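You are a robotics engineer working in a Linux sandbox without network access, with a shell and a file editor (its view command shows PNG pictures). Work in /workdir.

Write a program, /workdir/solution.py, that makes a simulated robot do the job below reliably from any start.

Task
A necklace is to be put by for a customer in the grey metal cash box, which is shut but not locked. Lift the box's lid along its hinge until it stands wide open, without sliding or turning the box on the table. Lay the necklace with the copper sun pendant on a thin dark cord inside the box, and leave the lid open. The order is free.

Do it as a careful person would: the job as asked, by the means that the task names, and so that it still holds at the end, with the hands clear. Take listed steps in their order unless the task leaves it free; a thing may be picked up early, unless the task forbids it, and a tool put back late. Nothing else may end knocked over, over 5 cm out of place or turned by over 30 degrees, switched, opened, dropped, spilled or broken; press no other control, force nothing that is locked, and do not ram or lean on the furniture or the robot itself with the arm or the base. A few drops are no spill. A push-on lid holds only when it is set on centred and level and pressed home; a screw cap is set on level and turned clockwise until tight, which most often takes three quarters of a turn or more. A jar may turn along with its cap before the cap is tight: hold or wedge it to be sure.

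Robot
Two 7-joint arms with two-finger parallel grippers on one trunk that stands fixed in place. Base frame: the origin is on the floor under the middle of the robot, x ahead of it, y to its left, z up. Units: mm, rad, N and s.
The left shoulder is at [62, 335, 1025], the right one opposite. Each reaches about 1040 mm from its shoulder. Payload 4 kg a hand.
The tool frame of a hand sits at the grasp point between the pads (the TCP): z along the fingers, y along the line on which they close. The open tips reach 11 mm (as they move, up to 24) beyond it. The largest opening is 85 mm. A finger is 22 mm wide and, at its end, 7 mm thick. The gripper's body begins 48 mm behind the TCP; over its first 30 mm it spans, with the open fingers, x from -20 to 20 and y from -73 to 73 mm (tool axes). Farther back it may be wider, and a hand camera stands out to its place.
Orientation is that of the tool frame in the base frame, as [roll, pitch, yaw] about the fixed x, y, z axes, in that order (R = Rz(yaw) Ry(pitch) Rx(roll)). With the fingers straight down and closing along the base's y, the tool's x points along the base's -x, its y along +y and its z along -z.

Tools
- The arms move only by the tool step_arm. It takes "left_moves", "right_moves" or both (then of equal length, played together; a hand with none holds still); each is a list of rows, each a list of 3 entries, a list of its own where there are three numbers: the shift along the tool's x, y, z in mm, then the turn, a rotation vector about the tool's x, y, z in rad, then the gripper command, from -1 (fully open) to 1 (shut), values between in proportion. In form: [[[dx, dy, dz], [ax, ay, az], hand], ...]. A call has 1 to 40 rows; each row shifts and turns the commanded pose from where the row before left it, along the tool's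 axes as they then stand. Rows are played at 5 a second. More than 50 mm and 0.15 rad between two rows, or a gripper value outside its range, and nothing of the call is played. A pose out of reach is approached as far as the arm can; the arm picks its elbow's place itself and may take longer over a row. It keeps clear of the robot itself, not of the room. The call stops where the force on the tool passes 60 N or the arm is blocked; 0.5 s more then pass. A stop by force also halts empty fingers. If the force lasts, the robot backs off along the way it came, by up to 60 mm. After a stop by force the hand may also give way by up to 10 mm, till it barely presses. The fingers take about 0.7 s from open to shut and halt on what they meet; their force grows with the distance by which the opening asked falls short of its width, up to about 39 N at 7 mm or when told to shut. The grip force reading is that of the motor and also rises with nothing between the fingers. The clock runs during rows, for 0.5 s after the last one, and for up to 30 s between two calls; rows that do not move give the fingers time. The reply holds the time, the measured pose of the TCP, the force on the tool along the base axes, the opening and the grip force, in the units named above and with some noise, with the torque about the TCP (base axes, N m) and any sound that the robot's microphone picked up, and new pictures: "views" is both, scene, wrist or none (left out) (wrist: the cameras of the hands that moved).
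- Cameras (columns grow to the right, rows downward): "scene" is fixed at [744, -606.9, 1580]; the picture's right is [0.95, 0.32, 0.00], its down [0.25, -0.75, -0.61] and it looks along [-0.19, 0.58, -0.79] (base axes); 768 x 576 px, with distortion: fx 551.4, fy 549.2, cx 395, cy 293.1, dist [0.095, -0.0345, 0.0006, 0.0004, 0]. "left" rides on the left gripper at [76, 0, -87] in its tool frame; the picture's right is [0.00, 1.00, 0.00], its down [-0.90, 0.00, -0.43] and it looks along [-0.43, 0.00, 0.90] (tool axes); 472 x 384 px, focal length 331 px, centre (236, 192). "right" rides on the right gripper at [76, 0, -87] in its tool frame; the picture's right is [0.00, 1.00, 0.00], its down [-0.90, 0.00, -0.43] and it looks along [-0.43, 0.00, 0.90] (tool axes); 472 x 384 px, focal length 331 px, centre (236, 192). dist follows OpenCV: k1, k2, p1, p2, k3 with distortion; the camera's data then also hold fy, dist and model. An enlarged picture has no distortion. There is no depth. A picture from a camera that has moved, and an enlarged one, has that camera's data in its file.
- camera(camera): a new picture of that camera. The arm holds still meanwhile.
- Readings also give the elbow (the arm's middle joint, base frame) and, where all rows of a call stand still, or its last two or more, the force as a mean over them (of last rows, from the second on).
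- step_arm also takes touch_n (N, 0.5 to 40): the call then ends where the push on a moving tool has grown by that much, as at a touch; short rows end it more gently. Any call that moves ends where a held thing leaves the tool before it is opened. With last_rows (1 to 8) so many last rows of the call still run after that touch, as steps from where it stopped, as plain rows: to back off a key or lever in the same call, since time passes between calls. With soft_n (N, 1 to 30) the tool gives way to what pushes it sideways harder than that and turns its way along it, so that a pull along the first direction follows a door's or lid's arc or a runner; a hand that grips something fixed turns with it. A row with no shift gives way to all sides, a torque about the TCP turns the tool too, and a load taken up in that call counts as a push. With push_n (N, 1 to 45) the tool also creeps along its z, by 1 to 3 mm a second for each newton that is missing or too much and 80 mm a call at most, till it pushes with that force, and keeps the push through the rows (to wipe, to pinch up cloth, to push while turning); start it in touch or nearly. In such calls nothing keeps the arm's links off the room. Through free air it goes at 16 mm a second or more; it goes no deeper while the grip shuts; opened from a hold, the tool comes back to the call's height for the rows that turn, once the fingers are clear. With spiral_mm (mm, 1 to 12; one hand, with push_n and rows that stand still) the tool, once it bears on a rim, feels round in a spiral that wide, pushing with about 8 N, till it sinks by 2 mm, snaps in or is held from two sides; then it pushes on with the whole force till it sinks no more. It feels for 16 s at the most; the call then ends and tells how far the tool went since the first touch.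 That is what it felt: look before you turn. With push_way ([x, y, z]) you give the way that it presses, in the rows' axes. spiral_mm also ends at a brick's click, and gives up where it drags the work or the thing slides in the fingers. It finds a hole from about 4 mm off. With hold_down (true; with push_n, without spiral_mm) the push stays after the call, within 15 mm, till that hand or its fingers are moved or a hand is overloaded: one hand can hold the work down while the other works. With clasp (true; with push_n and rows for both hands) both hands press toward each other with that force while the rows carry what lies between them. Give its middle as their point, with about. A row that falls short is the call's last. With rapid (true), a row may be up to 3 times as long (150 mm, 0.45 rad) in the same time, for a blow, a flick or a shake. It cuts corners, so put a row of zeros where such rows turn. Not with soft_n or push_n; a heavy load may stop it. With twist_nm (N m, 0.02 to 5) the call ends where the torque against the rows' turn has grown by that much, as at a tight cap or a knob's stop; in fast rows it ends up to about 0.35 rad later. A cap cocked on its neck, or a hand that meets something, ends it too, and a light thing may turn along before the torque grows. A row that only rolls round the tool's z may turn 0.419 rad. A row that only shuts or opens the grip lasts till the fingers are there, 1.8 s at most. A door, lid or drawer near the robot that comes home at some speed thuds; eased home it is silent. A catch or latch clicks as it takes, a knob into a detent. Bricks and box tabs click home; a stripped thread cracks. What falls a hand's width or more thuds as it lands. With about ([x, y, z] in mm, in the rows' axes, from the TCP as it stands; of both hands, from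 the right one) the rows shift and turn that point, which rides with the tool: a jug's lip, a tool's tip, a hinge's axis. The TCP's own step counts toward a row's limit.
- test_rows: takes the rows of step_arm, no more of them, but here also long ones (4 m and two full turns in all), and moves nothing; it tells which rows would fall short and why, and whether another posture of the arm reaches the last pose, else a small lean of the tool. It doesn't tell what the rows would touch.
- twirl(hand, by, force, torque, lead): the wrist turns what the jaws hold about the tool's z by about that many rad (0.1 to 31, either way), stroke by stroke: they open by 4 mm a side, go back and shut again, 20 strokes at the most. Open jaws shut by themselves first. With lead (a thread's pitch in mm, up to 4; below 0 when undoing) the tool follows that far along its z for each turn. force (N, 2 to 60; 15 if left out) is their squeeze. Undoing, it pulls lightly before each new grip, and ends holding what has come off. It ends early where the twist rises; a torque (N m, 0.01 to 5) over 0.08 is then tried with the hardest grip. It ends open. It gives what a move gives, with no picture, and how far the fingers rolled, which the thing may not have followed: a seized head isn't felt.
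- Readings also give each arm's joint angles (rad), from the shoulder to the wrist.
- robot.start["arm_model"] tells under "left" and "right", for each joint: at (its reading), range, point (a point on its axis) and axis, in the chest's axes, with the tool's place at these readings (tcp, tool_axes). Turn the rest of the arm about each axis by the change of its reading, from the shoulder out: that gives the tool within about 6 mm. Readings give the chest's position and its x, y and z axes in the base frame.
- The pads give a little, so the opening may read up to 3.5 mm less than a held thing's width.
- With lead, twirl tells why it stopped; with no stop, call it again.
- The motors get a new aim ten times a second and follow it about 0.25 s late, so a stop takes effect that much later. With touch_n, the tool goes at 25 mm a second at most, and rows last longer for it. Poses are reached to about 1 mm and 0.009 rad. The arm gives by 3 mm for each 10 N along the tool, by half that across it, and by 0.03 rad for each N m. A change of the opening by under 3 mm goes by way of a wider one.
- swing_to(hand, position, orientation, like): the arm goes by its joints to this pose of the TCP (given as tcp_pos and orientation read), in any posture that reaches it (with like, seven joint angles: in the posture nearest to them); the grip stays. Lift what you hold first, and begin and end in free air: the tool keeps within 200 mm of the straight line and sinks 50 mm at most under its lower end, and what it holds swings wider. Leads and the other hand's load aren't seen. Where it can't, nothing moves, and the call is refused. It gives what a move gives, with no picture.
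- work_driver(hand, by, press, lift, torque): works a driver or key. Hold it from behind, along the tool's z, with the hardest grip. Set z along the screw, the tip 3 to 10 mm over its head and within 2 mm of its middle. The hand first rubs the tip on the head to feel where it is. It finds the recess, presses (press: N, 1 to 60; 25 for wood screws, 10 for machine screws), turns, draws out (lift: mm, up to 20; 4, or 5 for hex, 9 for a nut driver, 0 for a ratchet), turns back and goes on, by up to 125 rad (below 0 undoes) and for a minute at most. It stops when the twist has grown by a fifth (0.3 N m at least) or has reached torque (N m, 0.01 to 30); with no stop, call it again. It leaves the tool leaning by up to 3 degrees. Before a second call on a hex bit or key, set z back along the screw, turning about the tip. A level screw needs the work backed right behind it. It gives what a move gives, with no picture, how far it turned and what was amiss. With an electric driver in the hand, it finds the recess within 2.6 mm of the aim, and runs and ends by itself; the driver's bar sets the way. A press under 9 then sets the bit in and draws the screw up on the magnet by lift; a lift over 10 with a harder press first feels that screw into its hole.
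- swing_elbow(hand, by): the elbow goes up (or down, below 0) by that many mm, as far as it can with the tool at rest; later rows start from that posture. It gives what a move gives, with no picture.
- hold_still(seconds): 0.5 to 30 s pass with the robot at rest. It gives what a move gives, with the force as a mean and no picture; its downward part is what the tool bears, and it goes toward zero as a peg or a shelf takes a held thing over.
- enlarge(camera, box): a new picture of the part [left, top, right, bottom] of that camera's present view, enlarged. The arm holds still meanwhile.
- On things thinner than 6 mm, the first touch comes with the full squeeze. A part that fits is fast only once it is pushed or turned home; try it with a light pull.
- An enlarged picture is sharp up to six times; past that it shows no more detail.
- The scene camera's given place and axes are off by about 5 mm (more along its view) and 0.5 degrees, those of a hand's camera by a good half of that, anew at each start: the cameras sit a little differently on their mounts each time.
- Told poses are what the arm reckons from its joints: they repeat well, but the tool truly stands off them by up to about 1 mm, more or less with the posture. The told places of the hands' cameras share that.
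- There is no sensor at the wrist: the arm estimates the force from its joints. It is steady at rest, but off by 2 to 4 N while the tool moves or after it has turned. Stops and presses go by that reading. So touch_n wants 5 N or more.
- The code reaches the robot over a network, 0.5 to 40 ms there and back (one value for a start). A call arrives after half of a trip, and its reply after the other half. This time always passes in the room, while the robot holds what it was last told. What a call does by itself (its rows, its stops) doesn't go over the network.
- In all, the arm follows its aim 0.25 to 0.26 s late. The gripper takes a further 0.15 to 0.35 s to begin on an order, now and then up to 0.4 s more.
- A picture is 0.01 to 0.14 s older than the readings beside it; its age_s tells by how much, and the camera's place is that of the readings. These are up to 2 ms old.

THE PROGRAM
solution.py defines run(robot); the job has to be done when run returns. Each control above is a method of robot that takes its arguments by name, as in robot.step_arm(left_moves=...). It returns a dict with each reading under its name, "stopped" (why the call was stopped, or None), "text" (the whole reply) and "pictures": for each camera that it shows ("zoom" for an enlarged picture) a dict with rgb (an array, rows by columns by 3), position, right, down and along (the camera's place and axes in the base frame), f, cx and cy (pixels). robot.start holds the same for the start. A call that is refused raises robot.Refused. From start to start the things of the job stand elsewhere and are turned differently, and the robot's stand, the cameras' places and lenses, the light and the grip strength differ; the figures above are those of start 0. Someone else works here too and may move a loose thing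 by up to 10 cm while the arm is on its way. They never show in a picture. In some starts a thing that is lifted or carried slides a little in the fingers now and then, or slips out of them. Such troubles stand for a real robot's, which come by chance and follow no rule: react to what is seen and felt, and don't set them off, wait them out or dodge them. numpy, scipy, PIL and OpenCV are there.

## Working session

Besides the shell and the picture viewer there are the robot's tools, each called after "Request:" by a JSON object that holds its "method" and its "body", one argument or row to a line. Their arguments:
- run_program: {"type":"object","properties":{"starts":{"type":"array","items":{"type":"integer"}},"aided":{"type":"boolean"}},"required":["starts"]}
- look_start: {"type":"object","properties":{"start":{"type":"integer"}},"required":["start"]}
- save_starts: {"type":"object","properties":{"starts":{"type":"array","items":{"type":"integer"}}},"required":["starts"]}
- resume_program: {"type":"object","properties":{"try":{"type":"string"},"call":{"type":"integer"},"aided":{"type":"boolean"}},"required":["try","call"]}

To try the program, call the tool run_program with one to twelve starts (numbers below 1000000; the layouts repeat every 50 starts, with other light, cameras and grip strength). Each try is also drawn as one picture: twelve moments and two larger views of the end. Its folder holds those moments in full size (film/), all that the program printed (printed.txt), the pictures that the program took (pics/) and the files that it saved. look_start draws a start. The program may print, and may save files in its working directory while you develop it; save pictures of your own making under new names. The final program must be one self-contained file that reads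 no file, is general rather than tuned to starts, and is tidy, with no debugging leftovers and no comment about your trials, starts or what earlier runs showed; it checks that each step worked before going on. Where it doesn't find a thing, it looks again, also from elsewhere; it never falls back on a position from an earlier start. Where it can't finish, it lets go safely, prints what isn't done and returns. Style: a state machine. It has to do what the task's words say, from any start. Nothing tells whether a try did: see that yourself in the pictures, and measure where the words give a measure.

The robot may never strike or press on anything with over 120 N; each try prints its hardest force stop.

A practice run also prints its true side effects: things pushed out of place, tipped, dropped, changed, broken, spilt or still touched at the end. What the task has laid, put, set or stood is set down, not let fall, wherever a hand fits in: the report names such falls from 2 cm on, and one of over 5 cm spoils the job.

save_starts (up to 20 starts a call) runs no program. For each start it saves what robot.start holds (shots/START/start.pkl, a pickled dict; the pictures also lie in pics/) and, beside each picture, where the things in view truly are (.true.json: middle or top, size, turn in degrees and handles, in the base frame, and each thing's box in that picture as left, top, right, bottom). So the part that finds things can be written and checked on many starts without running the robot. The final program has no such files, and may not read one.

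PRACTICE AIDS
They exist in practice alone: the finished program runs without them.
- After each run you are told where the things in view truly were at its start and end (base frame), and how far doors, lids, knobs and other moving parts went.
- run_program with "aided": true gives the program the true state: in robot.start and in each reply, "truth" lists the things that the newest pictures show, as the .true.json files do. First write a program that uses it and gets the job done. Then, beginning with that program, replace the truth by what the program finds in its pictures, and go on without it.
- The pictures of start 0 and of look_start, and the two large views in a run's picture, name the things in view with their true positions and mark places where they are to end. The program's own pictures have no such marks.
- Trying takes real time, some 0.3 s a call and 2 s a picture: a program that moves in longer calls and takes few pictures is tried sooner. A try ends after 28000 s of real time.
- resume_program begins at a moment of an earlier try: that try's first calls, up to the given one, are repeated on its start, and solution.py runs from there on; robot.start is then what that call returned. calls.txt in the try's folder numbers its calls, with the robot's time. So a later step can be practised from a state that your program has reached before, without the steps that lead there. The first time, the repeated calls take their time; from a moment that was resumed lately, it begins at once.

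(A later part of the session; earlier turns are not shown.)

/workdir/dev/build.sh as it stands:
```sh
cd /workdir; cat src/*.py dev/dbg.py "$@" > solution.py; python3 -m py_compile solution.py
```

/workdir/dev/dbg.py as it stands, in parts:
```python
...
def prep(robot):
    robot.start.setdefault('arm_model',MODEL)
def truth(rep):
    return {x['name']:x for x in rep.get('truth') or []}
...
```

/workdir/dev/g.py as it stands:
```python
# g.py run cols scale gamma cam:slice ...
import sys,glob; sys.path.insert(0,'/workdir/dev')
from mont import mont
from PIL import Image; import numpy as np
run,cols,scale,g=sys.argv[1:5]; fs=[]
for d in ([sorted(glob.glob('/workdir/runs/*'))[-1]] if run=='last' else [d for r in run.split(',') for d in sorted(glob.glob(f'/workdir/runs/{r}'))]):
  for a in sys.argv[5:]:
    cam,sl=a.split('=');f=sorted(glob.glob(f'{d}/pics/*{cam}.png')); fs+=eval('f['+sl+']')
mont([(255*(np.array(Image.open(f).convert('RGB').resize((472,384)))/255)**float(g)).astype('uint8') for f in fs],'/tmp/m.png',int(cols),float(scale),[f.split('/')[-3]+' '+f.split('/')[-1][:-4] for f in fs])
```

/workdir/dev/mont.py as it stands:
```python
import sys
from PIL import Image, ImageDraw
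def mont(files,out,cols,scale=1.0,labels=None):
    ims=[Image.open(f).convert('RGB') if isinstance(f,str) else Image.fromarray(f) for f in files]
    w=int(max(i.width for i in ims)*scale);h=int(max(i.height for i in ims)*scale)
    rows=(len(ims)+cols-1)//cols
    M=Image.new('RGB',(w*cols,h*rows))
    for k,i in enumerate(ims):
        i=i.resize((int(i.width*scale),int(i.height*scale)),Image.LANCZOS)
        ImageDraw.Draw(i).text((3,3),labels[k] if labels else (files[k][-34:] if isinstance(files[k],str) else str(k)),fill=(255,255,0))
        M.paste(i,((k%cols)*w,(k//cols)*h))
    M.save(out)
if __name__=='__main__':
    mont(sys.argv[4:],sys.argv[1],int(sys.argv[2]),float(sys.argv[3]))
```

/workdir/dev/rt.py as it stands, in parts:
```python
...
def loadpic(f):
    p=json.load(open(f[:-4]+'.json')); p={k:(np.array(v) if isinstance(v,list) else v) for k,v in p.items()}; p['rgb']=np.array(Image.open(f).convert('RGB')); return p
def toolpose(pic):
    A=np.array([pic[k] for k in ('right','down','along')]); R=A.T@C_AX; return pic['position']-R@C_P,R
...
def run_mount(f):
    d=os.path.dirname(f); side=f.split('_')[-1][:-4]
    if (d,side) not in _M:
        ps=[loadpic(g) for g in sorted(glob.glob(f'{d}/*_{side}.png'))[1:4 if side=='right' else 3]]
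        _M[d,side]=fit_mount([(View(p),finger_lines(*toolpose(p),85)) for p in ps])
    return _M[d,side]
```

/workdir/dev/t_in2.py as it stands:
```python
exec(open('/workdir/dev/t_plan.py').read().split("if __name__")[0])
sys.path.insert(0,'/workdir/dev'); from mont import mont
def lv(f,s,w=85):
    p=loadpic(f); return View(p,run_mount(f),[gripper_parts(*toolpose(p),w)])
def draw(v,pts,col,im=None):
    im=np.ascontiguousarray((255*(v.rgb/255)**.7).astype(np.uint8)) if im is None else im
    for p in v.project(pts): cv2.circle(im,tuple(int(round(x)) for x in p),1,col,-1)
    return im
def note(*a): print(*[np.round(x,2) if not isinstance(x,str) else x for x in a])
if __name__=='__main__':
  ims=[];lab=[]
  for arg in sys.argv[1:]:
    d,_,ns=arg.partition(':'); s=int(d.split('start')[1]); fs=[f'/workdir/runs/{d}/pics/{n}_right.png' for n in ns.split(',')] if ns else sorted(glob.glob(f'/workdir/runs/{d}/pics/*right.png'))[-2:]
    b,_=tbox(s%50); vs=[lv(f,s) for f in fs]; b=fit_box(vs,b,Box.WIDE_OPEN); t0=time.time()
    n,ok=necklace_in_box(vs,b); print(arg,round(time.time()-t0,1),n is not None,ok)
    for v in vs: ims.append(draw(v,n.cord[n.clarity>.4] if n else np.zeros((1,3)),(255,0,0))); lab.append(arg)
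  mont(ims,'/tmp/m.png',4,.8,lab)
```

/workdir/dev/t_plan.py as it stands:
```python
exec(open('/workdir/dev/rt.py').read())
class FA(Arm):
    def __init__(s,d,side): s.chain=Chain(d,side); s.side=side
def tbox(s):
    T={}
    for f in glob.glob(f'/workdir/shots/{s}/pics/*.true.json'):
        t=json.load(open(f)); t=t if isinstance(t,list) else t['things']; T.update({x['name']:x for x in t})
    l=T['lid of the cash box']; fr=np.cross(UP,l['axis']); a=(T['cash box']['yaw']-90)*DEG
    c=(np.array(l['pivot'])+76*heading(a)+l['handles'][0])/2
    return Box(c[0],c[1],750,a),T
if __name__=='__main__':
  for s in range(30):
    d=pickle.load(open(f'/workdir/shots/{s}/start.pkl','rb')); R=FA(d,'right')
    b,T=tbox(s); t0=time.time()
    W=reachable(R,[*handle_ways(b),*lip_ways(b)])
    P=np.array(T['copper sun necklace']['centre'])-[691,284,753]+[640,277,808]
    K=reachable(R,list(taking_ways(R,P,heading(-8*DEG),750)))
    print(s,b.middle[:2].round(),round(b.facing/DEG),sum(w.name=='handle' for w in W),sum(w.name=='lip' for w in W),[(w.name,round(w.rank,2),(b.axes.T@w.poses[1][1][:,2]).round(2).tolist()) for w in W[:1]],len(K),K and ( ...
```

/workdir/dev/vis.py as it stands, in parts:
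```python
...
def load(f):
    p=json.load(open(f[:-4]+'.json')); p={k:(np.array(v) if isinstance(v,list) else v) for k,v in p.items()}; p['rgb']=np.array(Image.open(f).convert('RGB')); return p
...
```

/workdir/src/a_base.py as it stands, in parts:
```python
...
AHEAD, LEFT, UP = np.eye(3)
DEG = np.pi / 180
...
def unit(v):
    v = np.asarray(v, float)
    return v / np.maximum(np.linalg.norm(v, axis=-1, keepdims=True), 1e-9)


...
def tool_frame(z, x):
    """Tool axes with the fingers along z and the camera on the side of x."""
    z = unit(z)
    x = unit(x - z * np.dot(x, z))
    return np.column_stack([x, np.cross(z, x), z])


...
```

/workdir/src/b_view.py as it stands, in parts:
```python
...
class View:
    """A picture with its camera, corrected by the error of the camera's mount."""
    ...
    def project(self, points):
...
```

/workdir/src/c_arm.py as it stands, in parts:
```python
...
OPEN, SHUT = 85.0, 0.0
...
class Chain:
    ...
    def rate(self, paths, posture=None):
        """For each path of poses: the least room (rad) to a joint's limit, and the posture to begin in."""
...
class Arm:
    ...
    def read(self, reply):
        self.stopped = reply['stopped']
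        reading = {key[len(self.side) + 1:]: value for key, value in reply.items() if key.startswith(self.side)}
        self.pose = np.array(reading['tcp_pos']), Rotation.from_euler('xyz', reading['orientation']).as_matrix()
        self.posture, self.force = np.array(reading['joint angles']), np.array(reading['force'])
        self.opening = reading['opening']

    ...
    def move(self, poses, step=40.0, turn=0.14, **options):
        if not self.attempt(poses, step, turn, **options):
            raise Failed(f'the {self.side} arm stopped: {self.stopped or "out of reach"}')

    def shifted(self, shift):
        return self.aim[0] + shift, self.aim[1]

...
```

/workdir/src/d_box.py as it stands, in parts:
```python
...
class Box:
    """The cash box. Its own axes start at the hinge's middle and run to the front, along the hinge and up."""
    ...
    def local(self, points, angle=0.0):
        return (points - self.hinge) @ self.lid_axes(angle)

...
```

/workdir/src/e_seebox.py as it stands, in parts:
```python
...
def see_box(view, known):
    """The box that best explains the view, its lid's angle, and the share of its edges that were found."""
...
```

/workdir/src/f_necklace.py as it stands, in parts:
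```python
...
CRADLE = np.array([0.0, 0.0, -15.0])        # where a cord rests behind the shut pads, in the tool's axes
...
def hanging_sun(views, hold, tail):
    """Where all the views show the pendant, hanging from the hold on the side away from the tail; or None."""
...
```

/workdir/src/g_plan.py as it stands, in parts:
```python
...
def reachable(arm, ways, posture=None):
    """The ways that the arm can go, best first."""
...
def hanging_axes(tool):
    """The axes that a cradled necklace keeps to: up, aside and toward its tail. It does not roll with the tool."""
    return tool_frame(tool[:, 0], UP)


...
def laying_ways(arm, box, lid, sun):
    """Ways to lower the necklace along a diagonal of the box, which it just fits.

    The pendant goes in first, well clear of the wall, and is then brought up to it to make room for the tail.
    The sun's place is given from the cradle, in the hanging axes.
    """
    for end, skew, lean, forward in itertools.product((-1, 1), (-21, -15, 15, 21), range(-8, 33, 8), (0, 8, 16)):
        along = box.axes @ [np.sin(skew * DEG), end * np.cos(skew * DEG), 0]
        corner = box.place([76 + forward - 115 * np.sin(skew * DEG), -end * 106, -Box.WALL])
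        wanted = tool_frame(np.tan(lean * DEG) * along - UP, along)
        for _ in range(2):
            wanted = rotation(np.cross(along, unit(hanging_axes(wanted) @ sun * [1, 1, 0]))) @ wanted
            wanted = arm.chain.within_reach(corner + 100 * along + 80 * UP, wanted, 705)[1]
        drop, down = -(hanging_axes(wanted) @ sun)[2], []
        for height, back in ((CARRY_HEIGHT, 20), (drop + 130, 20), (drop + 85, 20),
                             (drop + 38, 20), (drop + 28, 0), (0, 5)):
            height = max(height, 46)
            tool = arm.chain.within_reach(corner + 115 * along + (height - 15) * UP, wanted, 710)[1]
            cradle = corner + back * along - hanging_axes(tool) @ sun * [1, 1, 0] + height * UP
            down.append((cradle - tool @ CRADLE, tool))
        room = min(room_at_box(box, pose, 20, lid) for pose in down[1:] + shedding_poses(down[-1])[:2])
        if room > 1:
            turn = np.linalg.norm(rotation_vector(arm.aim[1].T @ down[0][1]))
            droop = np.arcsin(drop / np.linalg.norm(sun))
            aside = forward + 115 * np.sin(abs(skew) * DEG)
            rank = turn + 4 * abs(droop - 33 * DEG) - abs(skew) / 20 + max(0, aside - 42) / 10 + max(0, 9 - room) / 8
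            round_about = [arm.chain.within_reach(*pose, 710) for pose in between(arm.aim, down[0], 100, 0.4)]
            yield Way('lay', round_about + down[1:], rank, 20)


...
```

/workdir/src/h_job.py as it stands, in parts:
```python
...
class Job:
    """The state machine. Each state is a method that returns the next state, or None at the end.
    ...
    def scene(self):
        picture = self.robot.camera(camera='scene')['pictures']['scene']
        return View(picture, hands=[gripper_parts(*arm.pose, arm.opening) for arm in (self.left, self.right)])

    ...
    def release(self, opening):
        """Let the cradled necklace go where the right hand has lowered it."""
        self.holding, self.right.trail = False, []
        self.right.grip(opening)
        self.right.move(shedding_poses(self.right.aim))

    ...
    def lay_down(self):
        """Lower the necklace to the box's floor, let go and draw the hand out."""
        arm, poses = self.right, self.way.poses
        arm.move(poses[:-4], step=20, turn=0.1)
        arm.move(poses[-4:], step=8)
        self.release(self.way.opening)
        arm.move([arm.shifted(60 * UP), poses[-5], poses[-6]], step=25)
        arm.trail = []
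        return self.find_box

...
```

```bash
cd /workdir; cat > dev/t_fall.py <<'EOF'
exec(open('/workdir/dev/t_in2.py').read().split("\nif __name__")[0])
from multiprocessing import Pool
def one(d):
    s=int(d.split('start')[1]); z=sorted(glob.glob(d+'/pics/*zoom.png'))[-3:]
    r=[f for f in sorted(glob.glob(d+'/pics/*right.png')) if f<z[0]][-1]
    pose=toolpose(loadpic(r)); views=[]
    for f in z:
        lf=[g for g in sorted(glob.glob(d+'/pics/*left.png')) if g<f][-1]; v=lv(lf,s)
        c=View(loadpic(f),run_mount(lf),v.hands); c.white=v.white; views.append(c)
    hold,tail=pose[0]+pose[1]@CRADLE,unit(pose[1][:,0]*[1,1,0]); sun=hanging_sun(views,hold,tail)
    return d,pose,(sun-hold)@hanging_axes(pose[1]),(sun-hold)@tool_frame(UP,tail)
if __name__=='__main__':
    ds=[d for p in sys.argv[1:] for d in sorted(glob.glob('/workdir/runs/'+p))]
    R=Pool(4).map(one,ds); pickle.dump(R,open('/tmp/hang.pkl','wb'))
    for d,pose,a,b in R: print(d.split('/')[-1],np.round(a),np.round(b),round(np.linalg.norm(a)))
EOF
python3 dev/t_fall.py '064*230035' '074*' '075*'
```

```text
064_start230035 [  -8.   -3. -111.] [-103.    3.  -42.] 111
074_start510003 [  -4.    2. -108.] [-102.   -2.  -35.] 108
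074_start520005 [ -21.    2. -105.] [-95.  -2. -50.] 107
074_start530006 [  -7.    8. -107.] [-100.   -8.  -38.] 107
074_start540009 [  -9.    2. -110.] [-103.   -2.  -40.] 110
074_start550014 [   0.   -3. -109.] [-103.    3.  -38.] 109
074_start560016 [  -4.    3. -108.] [-102.   -3.  -35.] 108
074_start570017 [ -15.    2. -106.] [-98.  -2. -45.] 107
074_start580018 [  -4.   -0. -108.] [-103.    0.  -35.] 108
074_start590020 [ -12.    2. -108.] [-100.   -2.  -42.] 109
074_start600021 [ -11.    3. -108.] [-100.   -3.  -42.] 109
074_start610024 [   0.   -5. -104.] [-100.    5.  -30.] 105
074_start620025 [ -20.    0. -105.] [-95.  -0. -50.] 107
075_start40 [ -15.    5. -106.] [-97.  -5. -45.] 107
075_start41 [  -6.    2. -109.] [-102.   -2.  -38.] 109
075_start42 [ -13.    2. -111.] [-103.   -2.  -45.] 112
075_start43 [ -22.   -0. -101.] [-90.   0. -50.] 103
075_start44 [ -12.   -0. -108.] [-100.    0.  -42.] 109
075_start45 [ -12.    3. -110.] [-103.   -3.  -42.] 111
075_start46 [  -5.    3. -109.] [-102.   -3.  -38.] 109
075_start47 [  -2.    5. -110.] [-103.   -5.  -40.] 110
075_start48 [  -2.    3. -113.] [-108.   -3.  -35.] 113
075_start49 [  -4.    5. -108.] [-103.   -5.  -35.] 108
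```

```bash
cd /workdir; cat > dev/t_fall2.py <<'EOF'
exec(open('/workdir/dev/t_in2.py').read().split("\nif __name__")[0])
from multiprocessing import Pool
def one(a):
    d,pose,sun,_=a; s=int(d.split('start')[1])
    R=FA(pickle.load(open('/workdir/shots/0/start.pkl','rb')),'right'); R.aim=pose; R.posture=R.chain.rate([[pose]])[1][0]
    fs=sorted(glob.glob(d+'/pics/*right.png')); 
    for f in fs[3:6]:
        b,_,sh=see_box(lv(f,s),None)
        if sh>.7: break
    w=reachable(R,laying_ways(R,b,Box.WIDE_OPEN,sun),R.posture)[0]; p,t=w.poses[-1]
    off=hanging_axes(t)@sun; S=b.local(p+t@CRADLE+off); tl=b.axes.T@t
    return f"{d.split('/')[-1]} rank {w.rank:.1f} tcp {p.round()} sun {(S+[-76,0,52]).round()} lean {np.arcsin(t[2,0])/DEG:.0f} roll {np.arcsin(t[2,1])/DEG:.0f} skew {np.arcsin(tl[0,0])/DEG:.0f}"
if __name__=='__main__':
    print('\n'.join(Pool(4).map(one,pickle.load(open('/tmp/hang.pkl','rb')))))
EOF
python3 dev/t_fall2.py
```

```text
064_start230035 rank -0.4 tcp [ 738. -415.  782.] sun [  39. -101.  -10.] lean 24 roll 0 skew -20
074_start510003 rank -0.4 tcp [ 681. -378.  783.] sun [ -20. -101.  -18.] lean 32 roll 0 skew 14
074_start520005 rank -0.0 tcp [ 640. -410.  783.] sun [ -20. -101.  -19.] lean 24 roll 0 skew 15
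074_start530006 rank 0.8 tcp [ 713. -306.  782.] sun [ -20. -101.   -7.] lean 24 roll 0 skew 18
074_start540009 rank 0.4 tcp [ 696. -267.  783.] sun [  39. -101.  -22.] lean 32 roll 0 skew -16
074_start550014 rank -0.8 tcp [ 742. -464.  783.] sun [ 39. 101. -15.] lean 32 roll 0 skew -16
074_start560016 rank 0.2 tcp [ 715. -343.  784.] sun [ 39. 101. -18.] lean 32 roll 0 skew -19
074_start570017 rank -0.2 tcp [ 722. -240.  782.] sun [ 39. 101. -14.] lean 24 roll -0 skew -21
074_start580018 rank 0.2 tcp [ 697. -318.  784.] sun [-20. 101. -18.] lean 32 roll 0 skew 13
074_start590020 rank 0.3 tcp [ 707. -413.  782.] sun [ -20. -101.  -11.] lean 24 roll 0 skew 15
074_start600021 rank 0.2 tcp [ 674. -258.  782.] sun [  39. -101.  -11.] lean 24 roll 0 skew -18
074_start610024 rank -0.5 tcp [ 673. -284.  783.] sun [ 39. 101. -12.] lean 32 roll -0 skew -15
074_start620025 rank 0.3 tcp [ 706. -347.  782.] sun [ 39. 101. -18.] lean 24 roll -0 skew -19
075_start40 rank -0.5 tcp [ 689. -315.  783.] sun [ 39. 101. -14.] lean 24 roll 0 skew -22
075_start41 rank 0.1 tcp [ 685. -245.  783.] sun [ 39. 101. -20.] lean 32 roll 0 skew -19
075_start42 rank 0.0 tcp [ 674. -380.  782.] sun [  39. -101.  -14.] lean 24 roll 0 skew -18
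075_start43 rank 0.6 tcp [ 614. -401.  782.] sun [ -20. -101.  -18.] lean 24 roll 0 skew 14
075_start44 rank 0.4 tcp [ 691. -420.  782.] sun [-20. 101. -12.] lean 24 roll -0 skew 14
075_start45 rank -0.5 tcp [ 700. -317.  783.] sun [ 39. 101. -13.] lean 24 roll 0 skew -20
075_start46 rank 0.3 tcp [ 750. -396.  782.] sun [-20. 101. -19.] lean 32 roll -0 skew 11
075_start47 rank 0.3 tcp [ 757. -393.  783.] sun [  39. -101.  -17.] lean 32 roll -0 skew -15
075_start48 rank 0.5 tcp [ 680. -255.  783.] sun [ -20. -101.  -19.] lean 32 roll 0 skew 14
075_start49 rank 0.5 tcp [ 685. -271.  783.] sun [-20. 101. -18.] lean 32 roll 0 skew 10
```

```bash
cd /workdir; cat > dev/x11.py <<'EOF'
def run(robot):
    prep(robot); job=Job(robot); arm=job.right; arm.width=SHUT
    along=unit(arm.pose[1][:,0]*[1,1,0]); home=arm.aim; v=job.scene()
    def show(tag):
        half=v.size/5/2; m=np.clip(v.project(home[0]-50*along),half,v.size-half)
        robot.enlarge(camera='scene',box=np.concatenate([m-half,m+half]).round().astype(int).tolist())
        t=truth(robot.camera(camera='right')).get('copper sun necklace',{})
        print(tag,t.get('centre'),t.get('size'),t.get('yaw'))
    show('held')
    arm.move([arm.shifted(14*along)],step=4); show('back')
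    arm.move([home],step=4); show('forth')
    job.release(20.); show('free')
EOF
sh dev/build.sh dev/x11.py; tail -22 runs/075_start45/calls.txt | head -14 | tr '\n' ';'
```

```text
65 102.4 s test_rows;66 106.7 s step_arm;67 110.3 s swing_to;68 111.0 s step_arm;69 111.9 s step_arm;70 115.3 s step_arm;71 120.6 s step_arm;72 122.1 s step_arm;73 127.0 s step_arm;74 130.3 s step_arm;75 131.1 s step_arm;76 132.7 s step_arm;77 132.8 s camera;78 139.9 s swing_to;
```

Request:
{"method": "resume_program", "body": {
  "try": "075_start42",
  "call": 72,
  "aided": true
}}

```text
start 42: the program ran to its end; ended at 141 s after 15 calls; force stops 0; side effects: none; picture: runs/079_start42/film.png
truly, at the start (base frame, mm): lid of the cash box middle [679.0, -388.0, 828.0], turned to -0.0 degrees (shut 0.0, open 100.0); copper sun necklace middle [741.0, 234.0, 753.0], turned -90.0 degrees; cash box middle [675.0, -389.0, 777.0], turned -78.0 degrees; green stone pendant middle [631.0, 85.0, 759.0], turned -90.0 degrees; turquoise shell pendant middle [630.0, 32.0, 757.0], turned -90.0 degrees; drop charm middle [627.0, 63.0, 756.0], turned -90.0 degrees; dolphin charm middle [636.0, 53.0, 756.0], turned -90.0 degrees; shell charm middle [652.0, 48.0, 756.0], turned -90.0 degrees; malachite stone charm middle [645.0, 17.0, 757.0], turned -90.0 degrees; seahorse charm middle [659.0, 58.0, 758.0], turned -90.0 degrees; linen liner middle [652.0, 50.0, 753.0], turned -90.0 degrees; malachite sun pendant middle [635.0, -22.0, 758.0], turned -90.0 degrees; copper sun charm middle [666.0, 35.0, 758.0], turned -90.0 degrees; lapis pendant middle [672.0, 82.0, 758.0], turned -90.0 degrees; copper bangle middle [647.0, 150.0, 756.0], turned -90.0 degrees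; fish bead middle [676.0, 12.0, 757.0], turned -90.0 degrees
truly, at the end (base frame, mm): lid of the cash box middle [789.0, -364.0, 878.0], turned to 100.0 degrees (shut 0.0, open 100.0); copper sun necklace middle [681.0, -371.0, 757.0], turned -132.0 degrees; open cash box top [680.0, -388.0, 753.0], turned -77.0 degrees; cash box middle [676.0, -389.0, 777.0], turned -77.0 degrees; cash box key middle [612.0, -410.0, 785.0], turned to 90.0 degrees (shut 0.0, open 90.0); turquoise wrapped pendant middle [872.0, -423.0, 754.0], turned -90.0 degrees; jewellery brush middle [890.0, -340.0, 767.0], turned -90.0 degrees; garnet wrapped pendant middle [876.0, -541.0, 754.0], turned -90.0 degrees; rose quartz wrapped pendant middle [870.0, -570.0, 754.0], turned -90.0 degrees; polish tin lid middle [978.0, -335.0, 771.0], turned -90.0 degrees; rose quartz earring middle [693.0, 355.0, 754.0], turned -90.0 degrees; water jug middle [960.0, -485.0, 822.0], turned 110.0 degrees; lapis sun pendant middle [635.0, -77.0, 758.0], turned -90.0 degrees; wire heart earring middle [683.0, 303.0, 752.0], turned -90.0 degrees; large hoop earring middle [742.0, 337.0, 751.0], turned -90.0 degrees; large hoop earring middle [740.0, 313.0, 751.0], turned -90.0 degrees
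truly, parts that move: lid of the cash box turns from 0 (shut) to 100 (open) degrees: -0 at the start, -0 to 100 on the way, 100 at the end; cash box key turns from 0 (shut) to 90 (open) degrees: 90 at the start, 90 to 90 on the way, 90 at the end
held [671.0, -371.0, 782.0] [42.0, 253.0, 7.0] -139.0
back [682.0, -378.0, 785.0] [42.0, 253.0, 7.0] -142.0
forth [674.0, -369.0, 784.0] [42.0, 253.0, 7.0] -140.0
free [681.0, -371.0, 757.0] [42.0, 253.0, 7.0] -132.0
```

Request:
{"method": "resume_program", "body": {
  "try": "075_start48",
  "call": 79,
  "aided": true
}}

```text
start 48: the program ran to its end; ended at 137 s after 15 calls; force stops 0; side effects: none; picture: runs/080_start48/film.png
truly, at the start (base frame, mm): lid of the cash box middle [675.0, -254.0, 828.0], turned to -0.0 degrees (shut 0.0, open 100.0); copper sun necklace middle [741.0, 334.0, 753.0], turned -90.0 degrees; cash box middle [678.0, -254.0, 777.0], turned 94.0 degrees; malachite sun pendant middle [635.0, 78.0, 758.0], turned -90.0 degrees; lapis sun pendant middle [635.0, 23.0, 758.0], turned -90.0 degrees; turquoise shell pendant middle [630.0, 132.0, 757.0], turned -90.0 degrees; linen liner middle [652.0, 48.0, 754.0], turned -90.0 degrees; garnet sun pendant middle [675.0, 50.0, 758.0], turned -90.0 degrees; dolphin charm middle [636.0, 153.0, 756.0], turned -90.0 degrees; drop charm middle [627.0, 163.0, 756.0], turned -90.0 degrees; fish bead middle [676.0, 112.0, 757.0], turned -90.0 degrees; shell charm middle [652.0, 148.0, 756.0], turned -90.0 degrees; copper sun charm middle [666.0, 135.0, 758.0], turned -90.0 degrees; linen liner middle [652.0, 150.0, 753.0], turned -90.0 degrees; green stone pendant middle [631.0, 185.0, 759.0], turned -90.0 degrees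; seahorse charm middle [659.0, 158.0, 758.0], turned -90.0 degrees
truly, at the end (base frame, mm): lid of the cash box middle [562.0, -263.0, 878.0], turned to 100.0 degrees (shut 0.0, open 100.0); copper sun necklace middle [658.0, -261.0, 757.0], turned -9.0 degrees; open cash box top [673.0, -255.0, 753.0], turned 94.0 degrees; cash box middle [678.0, -255.0, 777.0], turned 94.0 degrees; cash box key middle [744.0, -243.0, 785.0], turned to 90.0 degrees (shut 0.0, open 90.0); turquoise wrapped pendant middle [872.0, -323.0, 754.0], turned -90.0 degrees; jewellery brush middle [890.0, -240.0, 767.0], turned -90.0 degrees; lapis sun pendant middle [635.0, 23.0, 758.0], turned -90.0 degrees; polish tin lid middle [978.0, -235.0, 771.0], turned -90.0 degrees; metal polish tin middle [978.0, -235.0, 761.0], turned -90.0 degrees; wire heart earring middle [684.0, 368.0, 753.0], turned -90.0 degrees; wide plain copper ring middle [727.0, 251.0, 765.0], turned -90.0 degrees; linen liner middle [652.0, 48.0, 754.0], turned -90.0 degrees; garnet sun pendant middle [675.0, 50.0, 758.0], turned -90.0 degrees; jasper copper ring middle [740.0, 275.0, 757.0], turned -90.0 degrees; oval hoop earring middle [741.0, 359.0, 752.0], turned -90.0 degrees
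truly, parts that move: lid of the cash box turns from 0 (shut) to 100 (open) degrees: -0 at the start, -0 to 100 on the way, 100 at the end; cash box key turns from 0 (shut) to 90 (open) degrees: 90 at the start, 90 to 90 on the way, 90 at the end
held [668.0, -273.0, 784.0] [42.0, 253.0, 7.0] -8.0
back [677.0, -263.0, 786.0] [42.0, 253.0, 7.0] -5.0
forth [670.0, -273.0, 785.0] [42.0, 253.0, 7.0] -8.0
free [658.0, -261.0, 757.0] [42.0, 253.0, 7.0] -9.0
```

```bash
cd /workdir; cp /tmp/solution_073.py solution.py; python3 dev/g.py '079_start42,080_start48' 4 0.8 0.55 zoom=-4:
```

```text
(no output)
```

View /tmp/m.png

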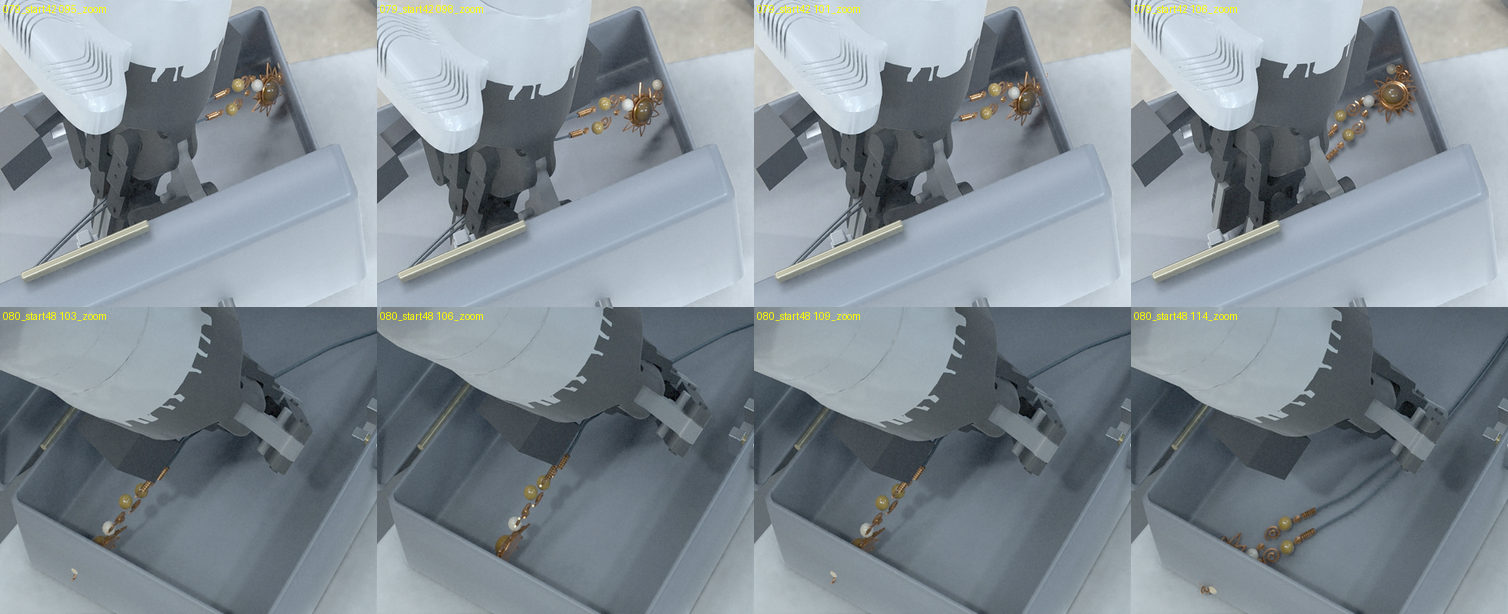

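```bash
cd /workdir; python3 dev/t_fall.py '063*' '067*' '073*' '074*' '075*' > /dev/null 2>&1; python3 dev/t_fall2.py > /tmp/before.txt; python3 - <<'EOF'
def sub(f,a,b):
    s=open(f).read(); assert s.count(a)==1,(f,a,s.count(a)); open(f,'w').write(s.replace(a,b))
sub('src/g_plan.py','''to make room for the tail.
''','''to make room for the tail.
    A last stroke back and forth lets a pendant that has caught on the wall down to the floor.
''')
sub('src/g_plan.py','(drop + 28, 0), (0, 5)):','(drop + 28, 0), (0, 5), (0, 19), (0, 5)):')
sub('src/h_job.py','''        arm.move(poses[:-4], step=20, turn=0.1)
        arm.move(poses[-4:], step=8)
        self.release(self.way.opening)
        arm.move([arm.shifted(60 * UP), poses[-5], poses[-6]], step=25)
''','''        arm.move(above, step=20, turn=0.1)
        arm.move(inside, step=8)
        self.release(self.way.opening)
        arm.move([arm.shifted(60 * UP), above[-1], above[-2]], step=25)
''')
sub('src/h_job.py','''and draw the hand out."""
        arm, poses = self.right, self.way.poses
''','''and draw the hand out."""
        arm, above, inside = self.right, self.way.poses[:-6], self.way.poses[-6:]
''')
EOF
cat src/*.py > solution.py; python3 dev/lint.py; awk 'length>120' solution.py; python3 dev/t_fall2.py > /tmp/after.txt; wc -l /tmp/before.txt /tmp/after.txt; diff /tmp/before.txt /tmp/after.txt | grep '^[<>]' | head -30
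```

```text
arity solve 254
1425 lines
  49 /tmp/before.txt
  49 /tmp/after.txt
  98 total
```

```bash
cd /workdir; cp solution.py /tmp/solution_081.py
```

```text
(no output)
```

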